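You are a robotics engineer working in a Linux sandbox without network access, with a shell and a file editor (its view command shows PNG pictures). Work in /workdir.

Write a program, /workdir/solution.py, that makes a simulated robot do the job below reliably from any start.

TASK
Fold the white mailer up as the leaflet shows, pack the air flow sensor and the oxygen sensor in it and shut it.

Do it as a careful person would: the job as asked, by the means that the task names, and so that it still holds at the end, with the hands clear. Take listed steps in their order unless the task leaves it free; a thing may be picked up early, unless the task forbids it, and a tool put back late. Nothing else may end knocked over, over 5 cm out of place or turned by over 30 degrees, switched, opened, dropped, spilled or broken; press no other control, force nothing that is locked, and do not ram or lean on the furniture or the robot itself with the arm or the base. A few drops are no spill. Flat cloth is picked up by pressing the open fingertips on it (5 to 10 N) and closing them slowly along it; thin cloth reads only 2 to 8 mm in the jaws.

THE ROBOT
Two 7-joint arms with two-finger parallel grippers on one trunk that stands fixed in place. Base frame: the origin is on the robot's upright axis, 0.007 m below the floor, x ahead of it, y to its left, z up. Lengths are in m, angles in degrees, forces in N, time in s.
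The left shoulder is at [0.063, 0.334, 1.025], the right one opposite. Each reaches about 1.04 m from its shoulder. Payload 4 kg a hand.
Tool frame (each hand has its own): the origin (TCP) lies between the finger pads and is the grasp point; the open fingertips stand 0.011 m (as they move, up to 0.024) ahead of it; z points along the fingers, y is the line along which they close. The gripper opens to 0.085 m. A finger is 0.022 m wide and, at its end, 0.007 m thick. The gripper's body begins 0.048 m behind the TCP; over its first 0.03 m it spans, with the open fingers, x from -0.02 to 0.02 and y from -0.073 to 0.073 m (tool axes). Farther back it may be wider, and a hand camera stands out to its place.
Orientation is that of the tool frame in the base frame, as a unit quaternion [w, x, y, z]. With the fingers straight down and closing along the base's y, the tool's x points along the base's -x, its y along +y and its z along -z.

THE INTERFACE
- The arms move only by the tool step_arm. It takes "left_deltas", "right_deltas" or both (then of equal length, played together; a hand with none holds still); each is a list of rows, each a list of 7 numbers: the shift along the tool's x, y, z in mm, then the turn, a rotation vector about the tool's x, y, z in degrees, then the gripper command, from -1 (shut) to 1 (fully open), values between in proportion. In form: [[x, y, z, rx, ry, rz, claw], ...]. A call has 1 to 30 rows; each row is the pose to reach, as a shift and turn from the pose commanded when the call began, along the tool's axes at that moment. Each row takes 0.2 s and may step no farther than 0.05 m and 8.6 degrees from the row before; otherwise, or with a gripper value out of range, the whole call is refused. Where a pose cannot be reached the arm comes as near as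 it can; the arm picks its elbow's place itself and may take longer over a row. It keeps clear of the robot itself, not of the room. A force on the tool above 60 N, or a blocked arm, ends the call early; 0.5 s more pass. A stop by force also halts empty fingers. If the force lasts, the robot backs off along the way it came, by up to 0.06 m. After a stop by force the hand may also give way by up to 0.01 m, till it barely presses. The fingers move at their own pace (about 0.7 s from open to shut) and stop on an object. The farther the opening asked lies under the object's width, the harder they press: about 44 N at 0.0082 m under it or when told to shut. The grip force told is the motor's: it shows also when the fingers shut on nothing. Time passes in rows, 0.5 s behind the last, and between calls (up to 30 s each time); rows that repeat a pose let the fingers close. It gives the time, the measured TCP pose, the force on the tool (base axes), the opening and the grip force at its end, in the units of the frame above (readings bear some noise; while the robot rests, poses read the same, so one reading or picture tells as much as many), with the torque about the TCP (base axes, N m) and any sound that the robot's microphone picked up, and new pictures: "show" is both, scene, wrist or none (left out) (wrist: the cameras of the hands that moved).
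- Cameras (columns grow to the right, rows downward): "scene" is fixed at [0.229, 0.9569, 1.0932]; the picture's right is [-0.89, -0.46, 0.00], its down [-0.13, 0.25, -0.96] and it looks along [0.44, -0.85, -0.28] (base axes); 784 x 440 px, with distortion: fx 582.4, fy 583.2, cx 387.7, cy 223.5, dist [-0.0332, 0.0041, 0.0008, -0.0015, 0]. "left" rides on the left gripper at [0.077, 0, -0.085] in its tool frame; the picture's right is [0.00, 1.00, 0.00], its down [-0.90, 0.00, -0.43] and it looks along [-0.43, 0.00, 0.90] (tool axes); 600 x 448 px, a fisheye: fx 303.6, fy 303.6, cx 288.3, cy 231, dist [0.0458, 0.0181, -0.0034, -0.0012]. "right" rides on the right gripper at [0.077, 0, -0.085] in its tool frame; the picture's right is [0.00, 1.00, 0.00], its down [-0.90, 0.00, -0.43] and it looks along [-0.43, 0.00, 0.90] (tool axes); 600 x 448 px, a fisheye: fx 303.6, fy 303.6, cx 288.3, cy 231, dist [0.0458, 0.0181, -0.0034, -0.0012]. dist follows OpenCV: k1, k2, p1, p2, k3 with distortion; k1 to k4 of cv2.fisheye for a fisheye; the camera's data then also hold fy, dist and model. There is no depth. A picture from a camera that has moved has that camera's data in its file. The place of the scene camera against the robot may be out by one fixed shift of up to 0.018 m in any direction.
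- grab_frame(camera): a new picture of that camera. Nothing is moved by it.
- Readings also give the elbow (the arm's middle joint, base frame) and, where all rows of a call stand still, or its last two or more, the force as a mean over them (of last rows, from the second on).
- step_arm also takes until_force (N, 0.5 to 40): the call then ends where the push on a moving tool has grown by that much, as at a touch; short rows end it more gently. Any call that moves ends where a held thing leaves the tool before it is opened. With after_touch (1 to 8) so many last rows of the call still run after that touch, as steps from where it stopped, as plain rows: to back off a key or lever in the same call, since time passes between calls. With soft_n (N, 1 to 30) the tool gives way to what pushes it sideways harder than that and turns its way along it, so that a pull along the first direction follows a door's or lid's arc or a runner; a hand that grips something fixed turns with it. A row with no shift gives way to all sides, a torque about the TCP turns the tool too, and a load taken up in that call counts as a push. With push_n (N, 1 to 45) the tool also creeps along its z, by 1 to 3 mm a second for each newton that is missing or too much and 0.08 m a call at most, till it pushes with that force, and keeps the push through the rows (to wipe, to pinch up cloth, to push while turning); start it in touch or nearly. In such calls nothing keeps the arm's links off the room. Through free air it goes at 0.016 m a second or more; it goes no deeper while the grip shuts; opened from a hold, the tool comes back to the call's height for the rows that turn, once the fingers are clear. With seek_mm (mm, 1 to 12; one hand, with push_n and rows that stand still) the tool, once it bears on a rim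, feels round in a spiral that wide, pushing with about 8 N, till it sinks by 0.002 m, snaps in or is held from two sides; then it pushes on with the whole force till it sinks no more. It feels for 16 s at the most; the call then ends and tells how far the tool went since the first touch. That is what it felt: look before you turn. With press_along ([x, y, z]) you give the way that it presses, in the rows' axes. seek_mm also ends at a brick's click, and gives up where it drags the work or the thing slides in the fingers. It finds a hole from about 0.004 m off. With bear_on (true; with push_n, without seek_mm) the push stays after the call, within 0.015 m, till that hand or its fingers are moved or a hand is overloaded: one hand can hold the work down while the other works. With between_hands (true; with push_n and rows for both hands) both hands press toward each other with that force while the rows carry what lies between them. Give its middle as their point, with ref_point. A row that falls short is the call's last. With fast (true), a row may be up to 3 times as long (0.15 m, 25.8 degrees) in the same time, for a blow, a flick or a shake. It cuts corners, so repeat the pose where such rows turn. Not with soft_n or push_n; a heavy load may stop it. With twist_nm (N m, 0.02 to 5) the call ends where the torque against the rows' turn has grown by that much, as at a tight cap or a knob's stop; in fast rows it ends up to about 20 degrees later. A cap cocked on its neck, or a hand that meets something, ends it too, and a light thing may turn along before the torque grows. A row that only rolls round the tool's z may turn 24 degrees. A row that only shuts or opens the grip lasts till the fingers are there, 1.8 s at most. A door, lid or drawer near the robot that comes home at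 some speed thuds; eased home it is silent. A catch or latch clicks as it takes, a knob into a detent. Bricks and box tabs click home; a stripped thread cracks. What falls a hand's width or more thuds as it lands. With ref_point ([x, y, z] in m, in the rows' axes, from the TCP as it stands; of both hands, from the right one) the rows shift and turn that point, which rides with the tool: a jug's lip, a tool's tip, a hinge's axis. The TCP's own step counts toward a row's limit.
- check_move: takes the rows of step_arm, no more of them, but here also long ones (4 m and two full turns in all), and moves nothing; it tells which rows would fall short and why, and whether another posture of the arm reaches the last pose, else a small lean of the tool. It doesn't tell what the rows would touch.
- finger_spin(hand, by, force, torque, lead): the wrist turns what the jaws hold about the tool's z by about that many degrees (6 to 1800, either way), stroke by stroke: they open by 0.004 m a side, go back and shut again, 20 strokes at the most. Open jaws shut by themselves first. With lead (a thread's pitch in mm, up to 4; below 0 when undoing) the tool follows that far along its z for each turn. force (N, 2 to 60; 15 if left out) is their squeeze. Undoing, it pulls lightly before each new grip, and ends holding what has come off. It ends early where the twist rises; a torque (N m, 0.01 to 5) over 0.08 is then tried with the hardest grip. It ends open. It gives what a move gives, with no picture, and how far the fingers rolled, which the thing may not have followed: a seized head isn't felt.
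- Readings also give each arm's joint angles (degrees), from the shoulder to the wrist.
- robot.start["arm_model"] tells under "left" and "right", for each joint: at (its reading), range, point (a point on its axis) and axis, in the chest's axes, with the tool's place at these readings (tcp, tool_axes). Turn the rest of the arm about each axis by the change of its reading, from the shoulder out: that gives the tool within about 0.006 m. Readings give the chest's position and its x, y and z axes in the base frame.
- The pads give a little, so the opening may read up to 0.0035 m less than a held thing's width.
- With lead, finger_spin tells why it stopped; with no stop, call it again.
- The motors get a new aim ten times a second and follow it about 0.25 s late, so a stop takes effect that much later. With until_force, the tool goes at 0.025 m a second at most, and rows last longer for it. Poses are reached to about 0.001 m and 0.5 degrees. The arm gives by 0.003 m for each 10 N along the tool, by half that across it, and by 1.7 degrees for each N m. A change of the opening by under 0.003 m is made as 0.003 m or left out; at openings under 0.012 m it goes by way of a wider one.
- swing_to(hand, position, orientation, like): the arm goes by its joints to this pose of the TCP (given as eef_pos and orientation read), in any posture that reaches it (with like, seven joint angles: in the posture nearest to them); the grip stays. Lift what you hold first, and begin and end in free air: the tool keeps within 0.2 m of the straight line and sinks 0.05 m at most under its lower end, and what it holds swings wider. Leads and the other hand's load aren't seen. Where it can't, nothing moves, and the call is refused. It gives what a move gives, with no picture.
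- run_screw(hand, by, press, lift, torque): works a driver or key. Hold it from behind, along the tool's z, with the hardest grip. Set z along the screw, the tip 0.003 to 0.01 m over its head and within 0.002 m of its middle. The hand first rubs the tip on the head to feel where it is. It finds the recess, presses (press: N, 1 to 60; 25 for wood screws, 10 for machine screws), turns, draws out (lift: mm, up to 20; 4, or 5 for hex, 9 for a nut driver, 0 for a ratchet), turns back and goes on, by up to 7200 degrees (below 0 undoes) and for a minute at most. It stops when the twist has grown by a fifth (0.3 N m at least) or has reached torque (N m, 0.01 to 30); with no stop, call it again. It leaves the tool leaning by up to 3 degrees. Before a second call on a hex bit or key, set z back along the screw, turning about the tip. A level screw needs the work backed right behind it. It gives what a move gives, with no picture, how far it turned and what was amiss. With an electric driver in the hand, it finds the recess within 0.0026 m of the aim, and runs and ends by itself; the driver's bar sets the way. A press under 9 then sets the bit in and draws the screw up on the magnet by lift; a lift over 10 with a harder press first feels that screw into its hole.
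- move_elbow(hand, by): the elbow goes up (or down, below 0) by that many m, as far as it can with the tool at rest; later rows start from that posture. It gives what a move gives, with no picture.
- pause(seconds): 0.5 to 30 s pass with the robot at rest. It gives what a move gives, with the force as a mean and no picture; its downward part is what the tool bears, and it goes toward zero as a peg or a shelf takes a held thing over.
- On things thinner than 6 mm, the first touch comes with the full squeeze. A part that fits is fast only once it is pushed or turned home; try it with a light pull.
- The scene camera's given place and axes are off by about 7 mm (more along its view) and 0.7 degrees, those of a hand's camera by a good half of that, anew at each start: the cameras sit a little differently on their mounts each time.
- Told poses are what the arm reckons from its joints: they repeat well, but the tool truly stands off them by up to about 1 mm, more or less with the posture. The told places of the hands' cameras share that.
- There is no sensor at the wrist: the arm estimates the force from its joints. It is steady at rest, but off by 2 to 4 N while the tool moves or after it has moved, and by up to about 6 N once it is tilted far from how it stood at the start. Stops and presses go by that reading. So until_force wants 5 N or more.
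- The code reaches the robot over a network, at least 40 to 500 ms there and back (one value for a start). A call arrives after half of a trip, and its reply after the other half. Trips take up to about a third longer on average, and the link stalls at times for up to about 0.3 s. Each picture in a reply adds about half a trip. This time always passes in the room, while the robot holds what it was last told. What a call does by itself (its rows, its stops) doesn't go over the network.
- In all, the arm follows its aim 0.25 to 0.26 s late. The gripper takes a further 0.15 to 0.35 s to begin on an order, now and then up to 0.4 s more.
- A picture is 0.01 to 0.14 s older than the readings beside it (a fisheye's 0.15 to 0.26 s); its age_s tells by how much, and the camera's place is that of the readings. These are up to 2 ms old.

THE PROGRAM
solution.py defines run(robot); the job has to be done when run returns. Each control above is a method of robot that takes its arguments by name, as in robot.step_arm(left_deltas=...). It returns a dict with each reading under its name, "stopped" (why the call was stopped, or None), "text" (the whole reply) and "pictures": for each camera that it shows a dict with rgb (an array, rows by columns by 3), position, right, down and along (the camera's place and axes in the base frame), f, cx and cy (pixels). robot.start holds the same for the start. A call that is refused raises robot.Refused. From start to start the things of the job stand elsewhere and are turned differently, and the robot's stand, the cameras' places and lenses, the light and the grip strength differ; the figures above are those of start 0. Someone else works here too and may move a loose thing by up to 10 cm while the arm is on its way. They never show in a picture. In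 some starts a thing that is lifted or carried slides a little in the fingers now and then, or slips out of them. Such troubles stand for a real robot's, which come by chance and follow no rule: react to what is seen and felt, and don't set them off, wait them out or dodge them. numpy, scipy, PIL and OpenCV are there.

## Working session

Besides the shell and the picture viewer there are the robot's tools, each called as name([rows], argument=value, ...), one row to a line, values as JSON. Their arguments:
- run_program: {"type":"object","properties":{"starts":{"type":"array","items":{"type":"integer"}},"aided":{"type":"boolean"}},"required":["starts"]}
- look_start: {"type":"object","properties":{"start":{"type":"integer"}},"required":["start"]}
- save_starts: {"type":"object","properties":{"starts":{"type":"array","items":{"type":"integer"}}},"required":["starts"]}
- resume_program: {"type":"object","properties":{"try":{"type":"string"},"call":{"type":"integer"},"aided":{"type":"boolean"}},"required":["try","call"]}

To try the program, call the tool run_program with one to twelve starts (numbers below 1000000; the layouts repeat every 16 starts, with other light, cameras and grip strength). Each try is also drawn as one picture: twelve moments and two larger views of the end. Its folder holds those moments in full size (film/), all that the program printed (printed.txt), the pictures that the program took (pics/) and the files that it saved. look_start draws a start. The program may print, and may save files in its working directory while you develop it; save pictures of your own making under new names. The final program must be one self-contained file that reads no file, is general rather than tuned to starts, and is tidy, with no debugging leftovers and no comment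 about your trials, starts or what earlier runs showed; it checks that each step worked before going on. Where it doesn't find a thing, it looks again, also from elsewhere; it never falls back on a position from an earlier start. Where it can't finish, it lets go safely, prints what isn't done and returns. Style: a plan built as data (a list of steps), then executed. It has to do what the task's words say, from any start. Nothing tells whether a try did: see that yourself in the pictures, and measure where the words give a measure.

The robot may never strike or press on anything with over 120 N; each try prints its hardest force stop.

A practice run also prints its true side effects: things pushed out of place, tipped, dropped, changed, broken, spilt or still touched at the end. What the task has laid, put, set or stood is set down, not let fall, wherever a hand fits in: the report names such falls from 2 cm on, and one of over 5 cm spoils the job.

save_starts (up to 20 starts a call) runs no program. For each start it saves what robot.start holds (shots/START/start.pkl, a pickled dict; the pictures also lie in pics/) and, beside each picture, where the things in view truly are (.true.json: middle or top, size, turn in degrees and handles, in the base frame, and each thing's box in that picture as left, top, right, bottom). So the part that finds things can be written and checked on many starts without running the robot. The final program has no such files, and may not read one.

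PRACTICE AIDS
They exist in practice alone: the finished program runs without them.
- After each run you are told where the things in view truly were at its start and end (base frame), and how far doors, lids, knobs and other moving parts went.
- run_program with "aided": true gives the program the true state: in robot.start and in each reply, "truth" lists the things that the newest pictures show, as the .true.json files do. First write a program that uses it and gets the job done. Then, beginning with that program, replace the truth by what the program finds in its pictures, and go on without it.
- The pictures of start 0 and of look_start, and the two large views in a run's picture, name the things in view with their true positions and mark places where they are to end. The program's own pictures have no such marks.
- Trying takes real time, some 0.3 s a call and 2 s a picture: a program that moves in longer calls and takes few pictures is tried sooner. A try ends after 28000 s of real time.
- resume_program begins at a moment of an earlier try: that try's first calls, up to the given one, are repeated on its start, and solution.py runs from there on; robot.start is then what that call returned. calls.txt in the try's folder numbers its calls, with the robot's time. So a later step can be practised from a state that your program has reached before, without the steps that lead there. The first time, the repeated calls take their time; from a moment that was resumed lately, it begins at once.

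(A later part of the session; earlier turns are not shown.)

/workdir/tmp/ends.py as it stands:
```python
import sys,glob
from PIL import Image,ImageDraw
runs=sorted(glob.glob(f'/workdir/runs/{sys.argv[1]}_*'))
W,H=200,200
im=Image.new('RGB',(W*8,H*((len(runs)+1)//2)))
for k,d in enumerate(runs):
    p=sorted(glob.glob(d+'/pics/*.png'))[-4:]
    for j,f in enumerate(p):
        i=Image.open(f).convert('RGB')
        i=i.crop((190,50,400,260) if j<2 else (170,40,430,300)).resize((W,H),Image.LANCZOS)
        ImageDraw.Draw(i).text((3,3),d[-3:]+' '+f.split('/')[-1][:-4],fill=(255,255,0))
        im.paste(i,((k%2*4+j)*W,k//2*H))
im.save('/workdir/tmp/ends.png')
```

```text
truly, parts that move: white mailer left front ear turns from 90 (shut) to 0 (open) degrees: -0 at the start, -2.3 to 152.1 on the way, 89.4 at the end; white mailer left inner wall turns from 90 (shut) to 0 (open) degrees: -0 at the start, -0 to 106.7 on the way, 86.5 at the end; white mailer left wall top turns from 90 (shut) to 0 (open) degrees: -0 at the start, -0.2 to 99.4 on the way, 92.8 at the end; white mailer left outer wall turns from 90 (shut) to 0 (open) degrees: -0 at the start, -0 to 90.5 on the way, 89.5 at the end; white mailer front wall turns from 90 (shut) to 0 (open) degrees: 0 at the start, 0 to 135.6 on the way, 89.3 at the end; white mailer left back ear turns from 90 (shut) to 0 (open) degrees: 0 at the start, -0.8 to 156.4 on the way, 89.4 at the end; white mailer back wall turns from 90 (shut) to 0 (open) degrees: -0 at the start, -0.4 to 91.2 on the way, 91.1 at the end; white mailer left lid wing turns from 90 (shut) to 0 (open) degrees: 0 at the start, 0 to 158 on the way, 93.5 at the end
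Trouble in the step 'raise the lid off the bench': the lid does not stay up
The mailer is folded, packed and shut.

start 3014: the program ran to its end; ended at 821 s after 393 calls; force stops 0; side effects: none; picture: runs/062_start3014/film.png
truly, at the start (base frame, m): white mailer middle [0.588, -0.051, 0.747], turned -108.0 degrees; air flow sensor middle [0.634, -0.397, 0.754], turned -173.0 degrees; white mailer inside top [0.592, -0.052, 0.748], turned -108.0 degrees; oxygen sensor middle [0.715, 0.13, 0.756], turned -38.0 degrees; white mailer left front ear middle [0.544, 0.071, 0.747], turned to -0.0 degrees (shut 90.0, open 0.0); white mailer left inner wall middle [0.642, 0.117, 0.747], turned to -0.0 degrees (shut 90.0, open 0.0); white mailer left wall top middle [0.632, 0.087, 0.747], turned to -0.0 degrees (shut 90.0, open 0.0); white mailer left outer wall middle [0.622, 0.056, 0.747], turned to -0.0 degrees (shut 90.0, open 0.0); white mailer front wall middle [0.512, -0.026, 0.747], turned to 0.0 degrees (shut 90.0, open 0.0); white mailer right inner wall middle [0.534, -0.219, 0.747], turned to -0.0 degrees (shut 90.0, open 0.0); white mailer left back ear middle [0.694, 0.022, 0.747], turned to 0.0 degrees (shut 90.0, open 0.0); white mailer right wall top middle [0.544, -0.189, 0.747], turned to -0.0 degrees (shut 90.0, open 0.0); white mailer right outer wall middle [0.554, -0.158, 0.747], turned to -0.0 degrees (shut 90.0, open 0.0); white mailer right front ear middle [0.481, -0.124, 0.747], turned to -0.0 degrees (shut 90.0, open 0.0); white mailer back wall middle [0.665, -0.076, 0.747], turned to -0.0 degrees (shut 90.0, open 0.0); white mailer right back ear middle [0.632, -0.173, 0.747], turned to 0.0 degrees (shut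 90.0, open 0.0)
truly, at the end (base frame, m): white mailer left wall top middle [0.545, 0.081, 0.805], turned to 92.8 degrees (shut 90.0, open 0.0); white mailer right wall top middle [0.546, -0.079, 0.804], turned to 94.1 degrees (shut 90.0, open 0.0); white mailer left outer wall middle [0.545, 0.085, 0.776], turned to 89.5 degrees (shut 90.0, open 0.0); white mailer right outer wall middle [0.546, -0.082, 0.776], turned to 89.5 degrees (shut 90.0, open 0.0); white mailer left lid wing middle [0.546, 0.073, 0.781], turned to 91.1 degrees (shut 90.0, open 0.0); white mailer left inner wall middle [0.545, 0.078, 0.776], turned to 86.5 degrees (shut 90.0, open 0.0); white mailer right lid wing middle [0.547, -0.071, 0.781], turned to 90.4 degrees (shut 90.0, open 0.0); white mailer right inner wall middle [0.546, -0.075, 0.776], turned to 85.2 degrees (shut 90.0, open 0.0); white mailer lid middle [0.546, 0.001, 0.802], turned to 91.5 degrees (shut 90.0, open 0.0); white mailer back wall middle [0.596, 0.002, 0.776], turned to 91.1 degrees (shut 90.0, open 0.0); white mailer front wall middle [0.493, 0.001, 0.775], turned to 89.3 degrees (shut 90.0, open 0.0)
truly, parts that move: white mailer left front ear turns from 90 (shut) to 0 (open) degrees: -0 at the start, -2.5 to 154.4 on the way, 89.4 at the end; white mailer left inner wall turns from 90 (shut) to 0 (open) degrees: -0 at the start, -0 to 108.7 on the way, 86.5 at the end; white mailer left wall top turns from 90 (shut) to 0 (open) degrees: -0 at the start, -0.2 to 99.5 on the way, 92.8 at the end; white mailer left outer wall turns from 90 (shut) to 0 (open) degrees: -0 at the start, -0 to 90.4 on the way, 89.5 at the end; white mailer front wall turns from 90 (shut) to 0 (open) degrees: 0 at the start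, 0 to 135.7 on the way, 89.3 at the end; white mailer right inner wall turns from 90 (shut) to 0 (open) degrees: -0 at the start, -0 to 108.1 on the way, 85.2 at the end; white mailer left back ear turns from 90 (shut) to 0 (open) degrees: 0 at the start, -1.5 to 153.6 on the way, 89.5 at the end; white mailer right wall top turns from 90 (shut) to 0 (open) degrees: -0 at the start, -0.2 to 99.4 on the way, 94.1 at the end
Trouble in the step 'move the air flow sensor out of the way': the fingers missed the air flow sensor
The mailer is folded, packed and shut.

start 3015: the program ran to its end; ended at 795 s after 377 calls; force stops 0; side effects: none; picture: runs/062_start3015/film.png
truly, at the start (base frame, m): white mailer middle [0.6, -0.201, 0.75], turned -45.0 degrees; air flow sensor middle [0.639, -0.451, 0.757], turned -138.0 degrees; white mailer inside top [0.603, -0.198, 0.751], turned -45.0 degrees; oxygen sensor middle [0.522, 0.092, 0.759], turned -165.0 degrees; white mailer right front ear middle [0.617, -0.329, 0.75], turned to -0.0 degrees (shut 90.0, open 0.0); white mailer front wall middle [0.544, -0.258, 0.75], turned to 0.0 degrees (shut 90.0, open 0.0); white mailer right outer wall middle [0.68, -0.28, 0.75], turned to -0.0 degrees (shut 90.0, open 0.0); white mailer right wall top middle [0.703, -0.303, 0.75], turned to -0.0 degrees (shut 90.0, open 0.0); white mailer left front ear middle [0.472, -0.185, 0.75], turned to -0.0 degrees (shut 90.0, open 0.0); white mailer right inner wall middle [0.725, -0.325, 0.75], turned to -0.0 degrees (shut 90.0, open 0.0); white mailer left lid wing middle [0.646, -0.022, 0.75], turned to 0.0 degrees (shut 90.0, open 0.0); white mailer left back ear middle [0.583, -0.073, 0.75],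 turned to 0.0 degrees (shut 90.0, open 0.0); white mailer left inner wall middle [0.475, -0.077, 0.75], turned to -0.0 degrees (shut 90.0, open 0.0); white mailer left wall top middle [0.497, -0.099, 0.75], turned to -0.0 degrees (shut 90.0, open 0.0); white mailer left outer wall middle [0.52, -0.122, 0.75], turned to -0.0 degrees (shut 90.0, open 0.0); white mailer right back ear middle [0.728, -0.216, 0.75], turned to 0.0 degrees (shut 90.0, open 0.0)
truly, at the end (base frame, m): white mailer left wall top middle [0.553, 0.083, 0.808], turned to 92.5 degrees (shut 90.0, open 0.0); white mailer right wall top middle [0.55, -0.078, 0.807], turned to 94.0 degrees (shut 90.0, open 0.0); white mailer left outer wall middle [0.553, 0.086, 0.779], turned to 89.5 degrees (shut 90.0, open 0.0); white mailer left lid wing middle [0.554, 0.075, 0.784], turned to 89.7 degrees (shut 90.0, open 0.0); white mailer left inner wall middle [0.553, 0.079, 0.779], turned to 86.7 degrees (shut 90.0, open 0.0); white mailer right outer wall middle [0.55, -0.081, 0.779], turned to 89.5 degrees (shut 90.0, open 0.0); white mailer right lid wing middle [0.552, -0.069, 0.784], turned to 92.1 degrees (shut 90.0, open 0.0); white mailer right inner wall middle [0.55, -0.074, 0.779], turned to 85.3 degrees (shut 90.0, open 0.0); white mailer lid middle [0.552, 0.003, 0.805], turned to 91.5 degrees (shut 90.0, open 0.0); white mailer front wall middle [0.5, 0.003, 0.778], turned to 89.3 degrees (shut 90.0, open 0.0); white mailer back wall middle [0.603, 0.002, 0.779], turned to 91.1 degrees (shut 90.0, open 0.0); leaflet middle [0.944, -0.119, 0.881], turned -93.0 degrees
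truly, parts that move: white mailer right front ear turns from 90 (shut) to 0 (open) degrees: -0 at the start, -0.7 to 149.7 on the way, 89.4 at the end; white mailer front wall turns from 90 (shut) to 0 (open) degrees: 0 at the start, 0 to 134.6 on the way, 89.3 at the end; white mailer right outer wall turns from 90 (shut) to 0 (open) degrees: -0 at the start, -0 to 90.4 on the way, 89.5 at the end; white mailer right wall top turns from 90 (shut) to 0 (open) degrees: -0 at the start, -0.2 to 99.1 on the way, 94 at the end; white mailer left front ear turns from 90 (shut) to 0 (open) degrees: -0 at the start, -0.7 to 154 on the way, 89.4 at the end; white mailer right inner wall turns from 90 (shut) to 0 (open) degrees: -0 at the start, -0 to 105.7 on the way, 85.3 at the end; white mailer left lid wing turns from 90 (shut) to 0 (open) degrees: 0 at the start, 0 to 152.8 on the way, 89.7 at the end; white mailer left back ear turns from 90 (shut) to 0 (open) degrees: 0 at the start, -1 to 152.8 on the way, 89.4 at the end
The mailer is folded, packed and shut.

start 3016: the program ran to its end; ended at 778 s after 382 calls; force stops 0; side effects: none; picture: runs/062_start3016/film.png
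truly, at the start (base frame, m): white mailer middle [0.555, 0.162, 0.736], turned -109.0 degrees; air flow sensor middle [0.601, -0.17, 0.744], turned -92.0 degrees; white mailer inside top [0.559, 0.16, 0.738], turned -109.0 degrees; oxygen sensor middle [0.673, 0.427, 0.746], turned -34.0 degrees; white mailer right inner wall middle [0.498, -0.005, 0.736], turned to -0.0 degrees (shut 90.0, open 0.0); white mailer right wall top middle [0.508, 0.025, 0.736], turned to -0.0 degrees (shut 90.0, open 0.0); white mailer right outer wall middle [0.519, 0.055, 0.736], turned to -0.0 degrees (shut 90.0, open 0.0); white mailer right front ear middle [0.447, 0.091, 0.736], turned to -0.0 degrees (shut 90.0, open 0.0); white mailer left front ear middle [0.514, 0.284, 0.736], turned to -0.0 degrees (shut 90.0, open 0.0); white mailer right back ear middle [0.597, 0.039, 0.736], turned to 0.0 degrees (shut 90.0, open 0.0); white mailer left inner wall middle [0.613, 0.328, 0.736], turned to -0.0 degrees (shut 90.0, open 0.0); white mailer left wall top middle [0.603, 0.299, 0.736], turned to -0.0 degrees (shut 90.0, open 0.0); white mailer left outer wall middle [0.592, 0.268, 0.736], turned to -0.0 degrees (shut 90.0, open 0.0); white mailer right lid wing middle [0.676, 0.021, 0.736], turned to 0.0 degrees (shut 90.0, open 0.0); white mailer front wall middle [0.48, 0.188, 0.736], turned to 0.0 degrees (shut 90.0, open 0.0); white mailer back wall middle [0.632, 0.135, 0.736], turned to -0.0 degrees (shut 90.0, open 0.0)
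truly, at the end (base frame, m): white mailer right wall top middle [0.543, -0.08, 0.794], turned to 94.0 degrees (shut 90.0, open 0.0); white mailer left wall top middle [0.54, 0.08, 0.794], turned to 91.8 degrees (shut 90.0, open 0.0); white mailer right outer wall middle [0.543, -0.084, 0.766], turned to 89.5 degrees (shut 90.0, open 0.0); white mailer left outer wall middle [0.54, 0.083, 0.766], turned to 89.5 degrees (shut 90.0, open 0.0); white mailer right lid wing middle [0.544, -0.072, 0.771], turned to 91.4 degrees (shut 90.0, open 0.0); white mailer right inner wall middle [0.543, -0.077, 0.766], turned to 85.3 degrees (shut 90.0, open 0.0); white mailer left inner wall middle [0.54, 0.076, 0.766], turned to 87.5 degrees (shut 90.0, open 0.0); white mailer left lid wing middle [0.541, 0.071, 0.771], turned to 92.1 degrees (shut 90.0, open 0.0); white mailer lid middle [0.542, 0.0, 0.792], turned to 91.4 degrees (shut 90.0, open 0.0); white mailer back wall middle [0.592, 0.001, 0.765], turned to 91.1 degrees (shut 90.0, open 0.0); white mailer front wall middle [0.49, -0.001, 0.765], turned to 89.3 degrees (shut 90.0, open 0.0); leaflet middle [0.944, 0.221, 0.867], turned -80.0 degrees
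truly, parts that move: white mailer right inner wall turns from 90 (shut) to 0 (open) degrees: -0 at the start, -0 to 105.5 on the way, 85.3 at the end; white mailer right wall top turns from 90 (shut) to 0 (open) degrees: -0 at the start, -0.2 to 99.4 on the way, 94 at the end; white mailer right outer wall turns from 90 (shut) to 0 (open) degrees: -0 at the start, -0 to 90.4 on the way, 89.5 at the end; white mailer right front ear turns from 90 (shut) to 0 (open) degrees: -0 at the start, -1.6 to 153.7 on the way, 89.4 at the end; white mailer left front ear turns from 90 (shut) to 0 (open) degrees: -0 at the start, -1.6 to 154.3 on the way, 89.4 at the end; white mailer right back ear turns from 90 (shut) to 0 (open) degrees: 0 at the start, -1.4 to 150.6 on the way, 89.5 at the end; white mailer left inner wall turns from 90 (shut) to 0 (open) degrees: -0 at the start, -0 to 107.2 on the way, 87.5 at the end; white mailer left wall top turns from 90 (shut) to 0 (open) degrees: -0 at the start, -0.3 to 99.5 on the way, 91.8 at the end
The mailer is folded, packed and shut.

start 3017: the program ran to its end; ended at 803 s after 411 calls; force stops 0; side effects: none; picture: runs/062_start3017/film.png
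truly, at the start (base frame, m): white mailer middle [0.604, -0.086, 0.744], turned -96.0 degrees; air flow sensor middle [0.765, -0.347, 0.752], turned -22.0 degrees; white mailer inside top [0.608, -0.087, 0.746], turned -96.0 degrees; oxygen sensor middle [0.649, 0.308, 0.754], turned 1.0 degrees; white mailer right front ear middle [0.515, -0.18, 0.744], turned to -0.0 degrees (shut 90.0, open 0.0); white mailer right inner wall middle [0.585, -0.262, 0.744], turned to -0.0 degrees (shut 90.0, open 0.0); white mailer right wall top middle [0.589, -0.23, 0.744], turned to -0.0 degrees (shut 90.0, open 0.0); white mailer left inner wall middle [0.622, 0.089, 0.744], turned to -0.0 degrees (shut 90.0, open 0.0); white mailer right outer wall middle [0.592, -0.198, 0.744], turned to -0.0 degrees (shut 90.0, open 0.0); white mailer left front ear middle [0.536, 0.024, 0.744], turned to -0.0 degrees (shut 90.0, open 0.0); white mailer left wall top middle [0.619, 0.058, 0.744], turned to -0.0 degrees (shut 90.0, open 0.0); white mailer left outer wall middle [0.616, 0.026, 0.744], turned to -0.0 degrees (shut 90.0, open 0.0); white mailer front wall middle [0.524, -0.078, 0.744], turned to 0.0 degrees (shut 90.0, open 0.0); white mailer right back ear middle [0.672, -0.196, 0.744], turned to 0.0 degrees (shut 90.0, open 0.0); white mailer left back ear middle [0.693, 0.007, 0.744], turned to 0.0 degrees (shut 90.0, open 0.0); white mailer back wall middle [0.684, -0.095, 0.744], turned to -0.0 degrees (shut 90.0, open 0.0)
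truly, at the end (base frame, m): white mailer right wall top middle [0.555, -0.082, 0.802], turned to 94.1 degrees (shut 90.0, open 0.0); white mailer left wall top middle [0.555, 0.079, 0.802], turned to 92.8 degrees (shut 90.0, open 0.0); white mailer right outer wall middle [0.554, -0.085, 0.774], turned to 89.5 degrees (shut 90.0, open 0.0); white mailer left outer wall middle [0.555, 0.082, 0.774], turned to 89.5 degrees (shut 90.0, open 0.0); white mailer right lid wing middle [0.556, -0.073, 0.779], turned to 91.0 degrees (shut 90.0, open 0.0); white mailer right inner wall middle [0.555, -0.078, 0.774], turned to 85.1 degrees (shut 90.0, open 0.0); white mailer left lid wing middle [0.556, 0.071, 0.779], turned to 90.1 degrees (shut 90.0, open 0.0); white mailer left inner wall middle [0.555, 0.075, 0.774], turned to 86.5 degrees (shut 90.0, open 0.0); white mailer lid middle [0.555, -0.001, 0.8], turned to 91.5 degrees (shut 90.0, open 0.0); white mailer back wall middle [0.606, -0.002, 0.774], turned to 91.1 degrees (shut 90.0, open 0.0); white mailer tuck flap middle [0.506, -0.001, 0.772], turned to 88.1 degrees (shut 90.0, open 0.0); white mailer front wall middle [0.503, -0.001, 0.773], turned to 89.3 degrees (shut 90.0, open 0.0); leaflet middle [0.95, 0.1, 0.876], turned -81.0 degrees
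truly, parts that move: white mailer right front ear turns from 90 (shut) to 0 (open) degrees: -0 at the start, -2.4 to 149.9 on the way, 89.4 at the end; white mailer right inner wall turns from 90 (shut) to 0 (open) degrees: -0 at the start, -0 to 108.3 on the way, 85.1 at the end; white mailer right wall top turns from 90 (shut) to 0 (open) degrees: -0 at the start, -0.2 to 99.4 on the way, 94.1 at the end; white mailer left inner wall turns from 90 (shut) to 0 (open) degrees: -0 at the start, -0 to 108.5 on the way, 86.5 at the end; white mailer right outer wall turns from 90 (shut) to 0 (open) degrees: -0 at the start, -0 to 90.4 on the way, 89.5 at the end; white mailer left front ear turns from 90 (shut) to 0 (open) degrees: -0 at the start, -2.4 to 154.7 on the way, 89.4 at the end; white mailer left wall top turns from 90 (shut) to 0 (open) degrees: -0 at the start, -0.3 to 99.2 on the way, 92.8 at the end; white mailer left outer wall turns from 90 (shut) to 0 (open) degrees: -0 at the start, -0.1 to 90.4 on the way, 89.5 at the end
The mailer is folded, packed and shut.

start 3018: the program ran to its end; ended at 893 s after 433 calls; force stops 0; side effects: none; picture: runs/062_start3018/film.png
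truly, at the start (base frame, m): white mailer middle [0.7, -0.111, 0.749], turned 112.0 degrees; air flow sensor middle [0.7, -0.383, 0.757], turned -119.0 degrees; white mailer inside top [0.696, -0.112, 0.75], turned 112.0 degrees; oxygen sensor middle [0.653, 0.222, 0.758], turned 70.0 degrees; white mailer right inner wall middle [0.633, 0.052, 0.749], turned to -0.0 degrees (shut 90.0, open 0.0); white mailer right wall top middle [0.645, 0.023, 0.749], turned to -0.0 degrees (shut 90.0, open 0.0); white mailer right outer wall middle [0.657, -0.007, 0.749], turned to -0.0 degrees (shut 90.0, open 0.0); white mailer right back ear middle [0.588, -0.046, 0.749], turned to 0.0 degrees (shut 90.0, open 0.0); white mailer right lid wing middle [0.517, -0.086, 0.749], turned to 0.0 degrees (shut 90.0, open 0.0); white mailer tuck flap middle [0.483, -0.2, 0.749], turned to -0.0 degrees (shut 90.0, open 0.0); white mailer right front ear middle [0.734, 0.014, 0.749], turned to -0.0 degrees (shut 90.0, open 0.0); white mailer left lid wing middle [0.588, -0.258, 0.749], turned to 0.0 degrees (shut 90.0, open 0.0); white mailer lid middle [0.552, -0.172, 0.749], turned to -0.0 degrees (shut 90.0, open 0.0); white mailer back wall middle [0.625, -0.142, 0.749], turned to -0.0 degrees (shut 90.0, open 0.0); white mailer left back ear middle [0.666, -0.236, 0.749], turned to 0.0 degrees (shut 90.0, open 0.0); white mailer front wall middle [0.774, -0.08, 0.749], turned to 0.0 degrees (shut 90.0, open 0.0)
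truly, at the end (base frame, m): white mailer right wall top middle [0.554, -0.081, 0.807], turned to 94.1 degrees (shut 90.0, open 0.0); white mailer left wall top middle [0.553, 0.08, 0.807], turned to 92.7 degrees (shut 90.0, open 0.0); white mailer right outer wall middle [0.554, -0.084, 0.778], turned to 89.5 degrees (shut 90.0, open 0.0); white mailer left outer wall middle [0.553, 0.083, 0.778], turned to 89.5 degrees (shut 90.0, open 0.0); white mailer right lid wing middle [0.555, -0.072, 0.783], turned to 90.0 degrees (shut 90.0, open 0.0); white mailer right inner wall middle [0.554, -0.077, 0.778], turned to 85.2 degrees (shut 90.0, open 0.0); white mailer left lid wing middle [0.554, 0.071, 0.783], turned to 90.6 degrees (shut 90.0, open 0.0); white mailer left inner wall middle [0.553, 0.076, 0.778], turned to 86.6 degrees (shut 90.0, open 0.0); white mailer lid middle [0.554, 0.0, 0.805], turned to 91.4 degrees (shut 90.0, open 0.0); white mailer front wall middle [0.501, -0.001, 0.777], turned to 89.3 degrees (shut 90.0, open 0.0); white mailer back wall middle [0.604, 0.0, 0.778], turned to 91.1 degrees (shut 90.0, open 0.0)
truly, parts that move: white mailer right inner wall turns from 90 (shut) to 0 (open) degrees: -0 at the start, -0 to 106.4 on the way, 85.2 at the end; white mailer right wall top turns from 90 (shut) to 0 (open) degrees: -0 at the start, -0.2 to 99.4 on the way, 94.1 at the end; white mailer right outer wall turns from 90 (shut) to 0 (open) degrees: -0 at the start, -0 to 90.4 on the way, 89.5 at the end; white mailer right back ear turns from 90 (shut) to 0 (open) degrees: 0 at the start, -1.3 to 147.6 on the way, 89.5 at the end; white mailer right lid wing turns from 90 (shut) to 0 (open) degrees: 0 at the start, -1.2 to 153.1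 on the way, 90 at the end; white mailer tuck flap turns from 90 (shut) to 0 (open) degrees: -0 at the start, -0 to 112.1 on the way, 88.1 at the end; white mailer right front ear turns from 90 (shut) to 0 (open) degrees: -0 at the start, -0 to 151.1 on the way, 89.4 at the end; white mailer left lid wing turns from 90 (shut) to 0 (open) degrees: 0 at the start, 0 to 153.6 on the way, 90.6 at the end
The mailer is folded, packed and shut.

start 3020: the program ran to its end; ended at 828 s after 419 calls; force stops 0; side effects: none; picture: runs/062_start3020/film.png
truly, at the start (base frame, m): white mailer middle [0.633, 0.043, 0.744], turned 144.0 degrees; air flow sensor middle [0.767, -0.412, 0.751], turned -71.0 degrees; white mailer inside top [0.63, 0.04, 0.745], turned 144.0 degrees; oxygen sensor middle [0.49, 0.348, 0.753], turned -9.0 degrees; white mailer tuck flap middle [0.496, -0.147, 0.744], turned to -0.0 degrees (shut 90.0, open 0.0); white mailer lid middle [0.54, -0.086, 0.744], turned to -0.0 degrees (shut 90.0, open 0.0); white mailer left lid wing middle [0.615, -0.141, 0.744], turned to 0.0 degrees (shut 90.0, open 0.0); white mailer right lid wing middle [0.464, -0.032, 0.744], turned to 0.0 degrees (shut 90.0, open 0.0); white mailer back wall middle [0.586, -0.022, 0.744], turned to -0.0 degrees (shut 90.0, open 0.0); white mailer left back ear middle [0.67, -0.081, 0.744], turned to 0.0 degrees (shut 90.0, open 0.0); white mailer right inner wall middle [0.49, 0.146, 0.744], turned to -0.0 degrees (shut 90.0, open 0.0); white mailer right wall top middle [0.515, 0.128, 0.744], turned to -0.0 degrees (shut 90.0, open 0.0); white mailer right back ear middle [0.503, 0.039, 0.744], turned to 0.0 degrees (shut 90.0, open 0.0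); white mailer right outer wall middle [0.541, 0.109, 0.744], turned to -0.0 degrees (shut 90.0, open 0.0); white mailer right front ear middle [0.596, 0.167, 0.744], turned to -0.0 degrees (shut 90.0, open 0.0); white mailer left outer wall middle [0.724, -0.022, 0.744], turned to -0.0 degrees (shut 90.0, open 0.0)
truly, at the end (base frame, m): white mailer left wall top middle [0.549, 0.083, 0.802], turned to 92.7 degrees (shut 90.0, open 0.0); white mailer right wall top middle [0.55, -0.078, 0.801], turned to 94.1 degrees (shut 90.0, open 0.0); white mailer left outer wall middle [0.549, 0.086, 0.773], turned to 89.5 degrees (shut 90.0, open 0.0); white mailer right outer wall middle [0.55, -0.081, 0.773], turned to 89.5 degrees (shut 90.0, open 0.0); white mailer left lid wing middle [0.551, 0.074, 0.778], turned to 91.0 degrees (shut 90.0, open 0.0); white mailer left inner wall middle [0.549, 0.079, 0.773], turned to 86.6 degrees (shut 90.0, open 0.0); white mailer right lid wing middle [0.551, -0.069, 0.778], turned to 90.5 degrees (shut 90.0, open 0.0); white mailer right inner wall middle [0.55, -0.074, 0.773], turned to 85.2 degrees (shut 90.0, open 0.0); white mailer lid middle [0.55, 0.003, 0.799], turned to 91.5 degrees (shut 90.0, open 0.0); white mailer back wall middle [0.6, 0.003, 0.773], turned to 91.1 degrees (shut 90.0, open 0.0); white mailer front wall middle [0.498, 0.003, 0.772], turned to 89.3 degrees (shut 90.0, open 0.0)
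truly, parts that move: white mailer tuck flap turns from 90 (shut) to 0 (open) degrees: -0 at the start, -0 to 109.8 on the way, 88 at the end; white mailer lid turns from 90 (shut) to 0 (open) degrees: -0 at the start, -0.9 to 91.5 on the way, 91.5 at the end; white mailer left lid wing turns from 90 (shut) to 0 (open) degrees: 0 at the start, 0 to 153.8 on the way, 91 at the end; white mailer right lid wing turns from 90 (shut) to 0 (open) degrees: 0 at the start, -1.2 to 152.9 on the way, 90.5 at the end; white mailer back wall turns from 90 (shut) to 0 (open) degrees: -0 at the start, -0 to 91.1 on the way, 91.1 at the end; white mailer left back ear turns from 90 (shut) to 0 (open) degrees: 0 at the start, -1.4 to 151.6 on the way, 89.4 at the end; white mailer right inner wall turns from 90 (shut) to 0 (open) degrees: -0 at the start, -0 to 105.3 on the way, 85.2 at the end; white mailer right wall top turns from 90 (shut) to 0 (open) degrees: -0 at the start, -0.2 to 99.4 on the way, 94.1 at the end
Trouble in the step 'move the air flow sensor out of the way': the fingers missed the air flow sensor
The mailer is folded, packed and shut.

start 3022: the program ran to its end; ended at 857 s after 434 calls; force stops 0; side effects: none; picture: runs/062_start3022/film.png
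truly, at the start (base frame, m): white mailer middle [0.642, -0.181, 0.734], turned 31.0 degrees; air flow sensor middle [0.74, -0.378, 0.742], turned 105.0 degrees; white mailer inside top [0.64, -0.177, 0.736], turned 31.0 degrees; oxygen sensor middle [0.703, 0.193, 0.744], turned -160.0 degrees; white mailer left inner wall middle [0.492, -0.273, 0.734], turned to -0.0 degrees (shut 90.0, open 0.0); white mailer left wall top middle [0.519, -0.256, 0.734], turned to -0.0 degrees (shut 90.0, open 0.0); white mailer left outer wall middle [0.546, -0.239, 0.734], turned to -0.0 degrees (shut 90.0, open 0.0); white mailer left front ear middle [0.596, -0.302, 0.734], turned to -0.0 degrees (shut 90.0, open 0.0); white mailer left back ear middle [0.514, -0.167, 0.734], turned to 0.0 degrees (shut 90.0, open 0.0); white mailer front wall middle [0.684, -0.249, 0.734], turned to 0.0 degrees (shut 90.0, open 0.0); white mailer left lid wing middle [0.479, -0.093, 0.734], turned to 0.0 degrees (shut 90.0, open 0.0); white mailer back wall middle [0.6, -0.112, 0.734], turned to -0.0 degrees (shut 90.0, open 0.0); white mailer lid middle [0.559, -0.045, 0.734], turned to -0.0 degrees (shut 90.0, open 0.0)
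truly, at the end (base frame, m): white mailer left wall top middle [0.558, 0.083, 0.792], turned to 92.6 degrees (shut 90.0, open 0.0); white mailer right wall top middle [0.558, -0.077, 0.792], turned to 94.1 degrees (shut 90.0, open 0.0); white mailer left outer wall middle [0.558, 0.087, 0.764], turned to 89.5 degrees (shut 90.0, open 0.0); white mailer right outer wall middle [0.559, -0.08, 0.764], turned to 89.5 degrees (shut 90.0, open 0.0); white mailer left lid wing middle [0.559, 0.075, 0.769], turned to 88.9 degrees (shut 90.0, open 0.0); white mailer left inner wall middle [0.558, 0.08, 0.764], turned to 86.7 degrees (shut 90.0, open 0.0); white mailer right inner wall middle [0.558, -0.073, 0.764], turned to 85.1 degrees (shut 90.0, open 0.0); white mailer right lid wing middle [0.56, -0.068, 0.769], turned to 92.7 degrees (shut 90.0, open 0.0); white mailer lid middle [0.559, 0.003, 0.79], turned to 91.5 degrees (shut 90.0, open 0.0); white mailer back wall middle [0.609, 0.003, 0.763], turned to 91.1 degrees (shut 90.0, open 0.0); white mailer front wall middle [0.507, 0.003, 0.763], turned to 89.3 degrees (shut 90.0, open 0.0)
truly, parts that move: white mailer left inner wall turns from 90 (shut) to 0 (open) degrees: -0 at the start, -0 to 107.6 on the way, 86.7 at the end; white mailer left wall top turns from 90 (shut) to 0 (open) degrees: -0 at the start, -0.2 to 99.5 on the way, 92.6 at the end; white mailer left outer wall turns from 90 (shut) to 0 (open) degrees: -0 at the start, -0 to 90.4 on the way, 89.5 at the end; white mailer left front ear turns from 90 (shut) to 0 (open) degrees: -0 at the start, -1.3 to 154.5 on the way, 89.4 at the end; white mailer left back ear turns from 90 (shut) to 0 (open) degrees: 0 at the start, -1 to 154.7 on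 the way, 89.5 at the end; white mailer front wall turns from 90 (shut) to 0 (open) degrees: 0 at the start, 0 to 135 on the way, 89.3 at the end; white mailer left lid wing turns from 90 (shut) to 0 (open) degrees: 0 at the start, -0.3 to 154.6 on the way, 88.9 at the end; white mailer back wall turns from 90 (shut) to 0 (open) degrees: -0 at the start, -0 to 91.1 on the way, 91.1 at the end
The mailer is folded, packed and shut.

start 3023: the program ran to its end; ended at 812 s after 387 calls; force stops 0; side effects: none; picture: runs/062_start3023/film.png
truly, at the start (base frame, m): white mailer middle [0.633, 0.034, 0.734], turned 174.0 degrees; air flow sensor middle [0.579, -0.407, 0.742], turned -94.0 degrees; white mailer inside top [0.633, 0.03, 0.736], turned 174.0 degrees; oxygen sensor middle [0.662, 0.229, 0.744], turned -103.0 degrees; white mailer right front ear middle [0.54, 0.124, 0.734], turned to -0.0 degrees (shut 90.0, open 0.0); white mailer right wall top middle [0.489, 0.05, 0.734], turned to -0.0 degrees (shut 90.0, open 0.0); white mailer right inner wall middle [0.458, 0.053, 0.734], turned to -0.0 degrees (shut 90.0, open 0.0); white mailer right outer wall middle [0.521, 0.046, 0.734], turned to -0.0 degrees (shut 90.0, open 0.0); white mailer front wall middle [0.642, 0.114, 0.734], turned to 0.0 degrees (shut 90.0, open 0.0); white mailer right lid wing middle [0.523, -0.115, 0.734], turned to 0.0 degrees (shut 90.0, open 0.0); white mailer tuck flap middle [0.608, -0.199, 0.734], turned to -0.0 degrees (shut 90.0, open 0.0); white mailer lid middle [0.616, -0.125, 0.734], turned to -0.0 degrees (shut 90.0, open 0.0); white mailer right back ear middle [0.523, -0.034, 0.734], turned to 0.0 degrees (shut 90.0, open 0.0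); white mailer back wall middle [0.624, -0.046, 0.734], turned to -0.0 degrees (shut 90.0, open 0.0); white mailer left front ear middle [0.743, 0.101, 0.734], turned to -0.0 degrees (shut 90.0, open 0.0); white mailer left lid wing middle [0.708, -0.135, 0.734], turned to 0.0 degrees (shut 90.0, open 0.0)
truly, at the end (base frame, m): white mailer left wall top middle [0.55, 0.082, 0.792], turned to 92.9 degrees (shut 90.0, open 0.0); white mailer right wall top middle [0.549, -0.079, 0.792], turned to 94.3 degrees (shut 90.0, open 0.0); white mailer left outer wall middle [0.55, 0.085, 0.764], turned to 89.5 degrees (shut 90.0, open 0.0); white mailer right outer wall middle [0.549, -0.082, 0.764], turned to 89.5 degrees (shut 90.0, open 0.0); white mailer left lid wing middle [0.551, 0.073, 0.769], turned to 92.1 degrees (shut 90.0, open 0.0); white mailer left inner wall middle [0.55, 0.078, 0.764], turned to 86.4 degrees (shut 90.0, open 0.0); white mailer right lid wing middle [0.551, -0.07, 0.769], turned to 91.3 degrees (shut 90.0, open 0.0); white mailer right inner wall middle [0.549, -0.075, 0.764], turned to 85.0 degrees (shut 90.0, open 0.0); white mailer lid middle [0.55, 0.002, 0.79], turned to 91.5 degrees (shut 90.0, open 0.0); white mailer back wall middle [0.601, 0.001, 0.764], turned to 91.1 degrees (shut 90.0, open 0.0); white mailer front wall middle [0.498, 0.002, 0.763], turned to 89.3 degrees (shut 90.0, open 0.0)
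truly, parts that move: white mailer right front ear turns from 90 (shut) to 0 (open) degrees: -0 at the start, -0.4 to 147.5 on the way, 89.4 at the end; white mailer right wall top turns from 90 (shut) to 0 (open) degrees: -0 at the start, -0.2 to 98.9 on the way, 94.3 at the end; white mailer right inner wall turns from 90 (shut) to 0 (open) degrees: -0 at the start, -0 to 106 on the way, 85 at the end; white mailer right outer wall turns from 90 (shut) to 0 (open) degrees: -0 at the start, -0 to 90.4 on the way, 89.5 at the end; white mailer front wall turns from 90 (shut) to 0 (open) degrees: 0 at the start, 0 to 134.4 on the way, 89.3 at the end; white mailer right lid wing turns from 90 (shut) to 0 (open) degrees: 0 at the start, -0.9 to 154 on the way, 91.3 at the end; white mailer tuck flap turns from 90 (shut) to 0 (open) degrees: -0 at the start, -0 to 113.4 on the way, 88.1 at the end; white mailer lid turns from 90 (shut) to 0 (open) degrees: -0 at the start, -0.5 to 91.5 on the way, 91.5 at the end
The mailer is folded, packed and shut.

start 4001: the program ran to its end; ended at 860 s after 408 calls; force stops 0; side effects: none; picture: runs/062_start4001/film.png
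truly, at the start (base frame, m): white mailer middle [0.625, -0.139, 0.751], turned 21.0 degrees; air flow sensor middle [0.682, -0.414, 0.759], turned -133.0 degrees; white mailer inside top [0.623, -0.136, 0.752], turned 21.0 degrees; oxygen sensor middle [0.851, 0.069, 0.76], turned -122.0 degrees; white mailer left front ear middle [0.558, -0.25, 0.751], turned to -0.0 degrees (shut 90.0, open 0.0); white mailer left inner wall middle [0.461, -0.204, 0.751], turned to -0.0 degrees (shut 90.0, open 0.0); white mailer left wall top middle [0.49, -0.192, 0.751], turned to -0.0 degrees (shut 90.0, open 0.0); white mailer left outer wall middle [0.52, -0.18, 0.751], turned to -0.0 degrees (shut 90.0, open 0.0); white mailer front wall middle [0.654, -0.214, 0.751], turned to 0.0 degrees (shut 90.0, open 0.0); white mailer left back ear middle [0.501, -0.103, 0.751], turned to 0.0 degrees (shut 90.0, open 0.0); white mailer right front ear middle [0.749, -0.176, 0.751], turned to -0.0 degrees (shut 90.0, open 0.0); white mailer back wall middle [0.595, -0.064, 0.751], turned to -0.0 degrees (shut 90.0, open 0.0)
truly, at the end (base frame, m): white mailer right wall top middle [0.573, -0.081, 0.809], turned to 94.7 degrees (shut 90.0, open 0.0); white mailer left wall top middle [0.591, 0.078, 0.809], turned to 93.3 degrees (shut 90.0, open 0.0); white mailer right outer wall middle [0.573, -0.084, 0.78], turned to 89.5 degrees (shut 90.0, open 0.0); white mailer left outer wall middle [0.592, 0.082, 0.78], turned to 89.5 degrees (shut 90.0, open 0.0); white mailer right lid wing middle [0.575, -0.072, 0.786], turned to 91.7 degrees (shut 90.0, open 0.0); white mailer right inner wall middle [0.574, -0.077, 0.78], turned to 84.5 degrees (shut 90.0, open 0.0); white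 mailer left lid wing middle [0.592, 0.07, 0.786], turned to 91.5 degrees (shut 90.0, open 0.0); white mailer left inner wall middle [0.591, 0.075, 0.78], turned to 86.0 degrees (shut 90.0, open 0.0); white mailer lid middle [0.583, -0.001, 0.807], turned to 91.5 degrees (shut 90.0, open 0.0); white mailer back wall middle [0.633, -0.007, 0.78], turned to 91.0 degrees (shut 90.0, open 0.0); white mailer front wall middle [0.531, 0.005, 0.78], turned to 89.4 degrees (shut 90.0, open 0.0)
truly, parts that move: white mailer left front ear turns from 90 (shut) to 0 (open) degrees: -0 at the start, -0 to 154.3 on the way, 89.4 at the end; white mailer left inner wall turns from 90 (shut) to 0 (open) degrees: -0 at the start, -0 to 105.2 on the way, 86 at the end; white mailer left wall top turns from 90 (shut) to 0 (open) degrees: -0 at the start, -0.3 to 99.6 on the way, 93.3 at the end; white mailer left outer wall turns from 90 (shut) to 0 (open) degrees: -0 at the start, -0 to 90.4 on the way, 89.5 at the end; white mailer front wall turns from 90 (shut) to 0 (open) degrees: 0 at the start, 0 to 133.5 on the way, 89.4 at the end; white mailer left back ear turns from 90 (shut) to 0 (open) degrees: 0 at the start, -1.1 to 154 on the way, 89.5 at the end; white mailer right front ear turns from 90 (shut) to 0 (open) degrees: -0 at the start, -0 to 150.6 on the way, 89.4 at the end; white mailer back wall turns from 90 (shut) to 0 (open) degrees: -0 at the start, -0 to 91 on the way, 91 at the end
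The mailer is folded, packed and shut.
```

```bash
cd /workdir && cmp solution.py tmp/solution_062.py && echo same && python3 tmp/ends.py 062 && ls -la tmp/ends.png && wc -l solution.py
```

```text
same
-rw-r--r-- 1 agent agent 2528949 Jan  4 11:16 tmp/ends.png
1771 solution.py
```

View /workdir/tmp/ends.png

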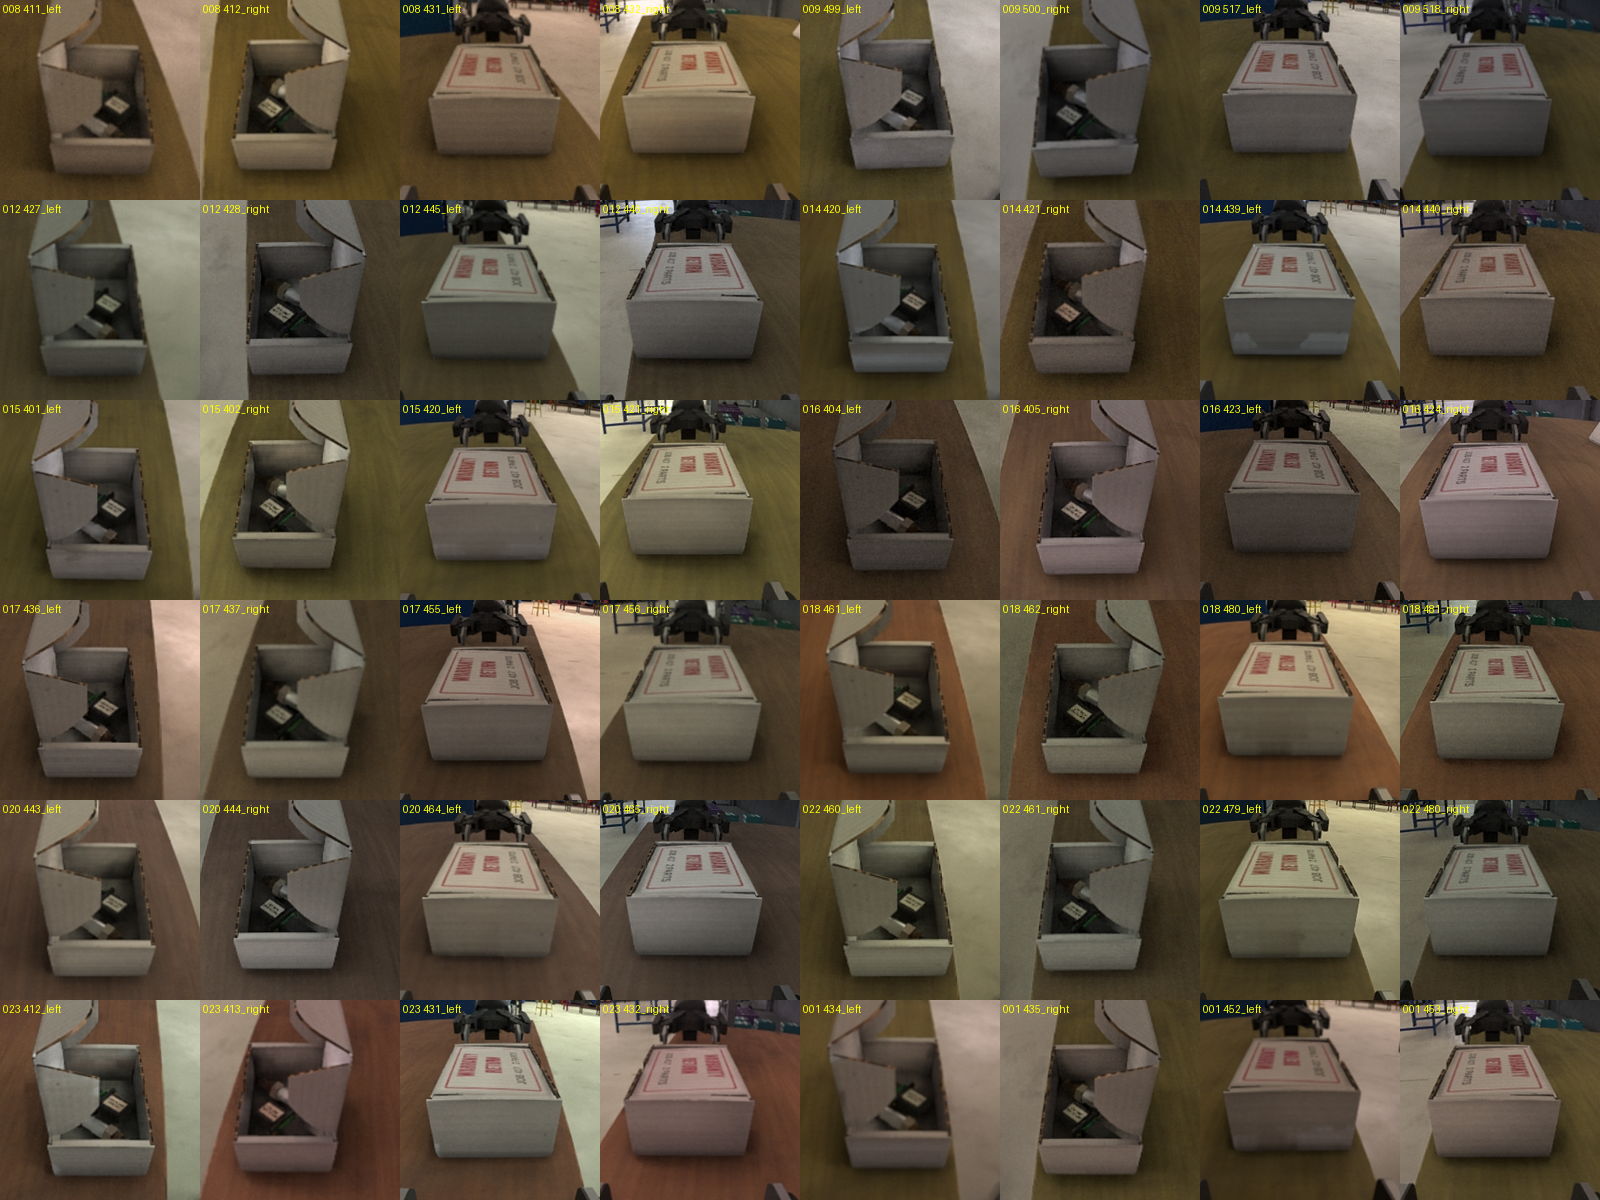

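```bash
cd /workdir && cat tmp/ends.py && ls && ls -d */062* 2>/dev/null
```

```text
import sys,glob
from PIL import Image,ImageDraw
runs=sorted(glob.glob(f'/workdir/runs/{sys.argv[1]}_*'))
W,H=200,200
im=Image.new('RGB',(W*8,H*((len(runs)+1)//2)))
for k,d in enumerate(runs):
    p=sorted(glob.glob(d+'/pics/*.png'))[-4:]
    for j,f in enumerate(p):
        i=Image.open(f).convert('RGB')
        i=i.crop((190,50,400,260) if j<2 else (170,40,430,300)).resize((W,H),Image.LANCZOS)
        ImageDraw.Draw(i).text((3,3),d[-3:]+' '+f.split('/')[-1][:-4],fill=(255,255,0))
        im.paste(i,((k%2*4+j)*W,k//2*H))
im.save('/workdir/tmp/ends.png')
__pycache__
dev
final.py
mk.py
mk.sh
pics
runs
shots
show.sh
solution.py
start0
tmp
runs/062_start3008
runs/062_start3009
runs/062_start3012
runs/062_start3014
runs/062_start3015
runs/062_start3016
runs/062_start3017
runs/062_start3018
runs/062_start3020
runs/062_start3022
runs/062_start3023
runs/062_start4001
```

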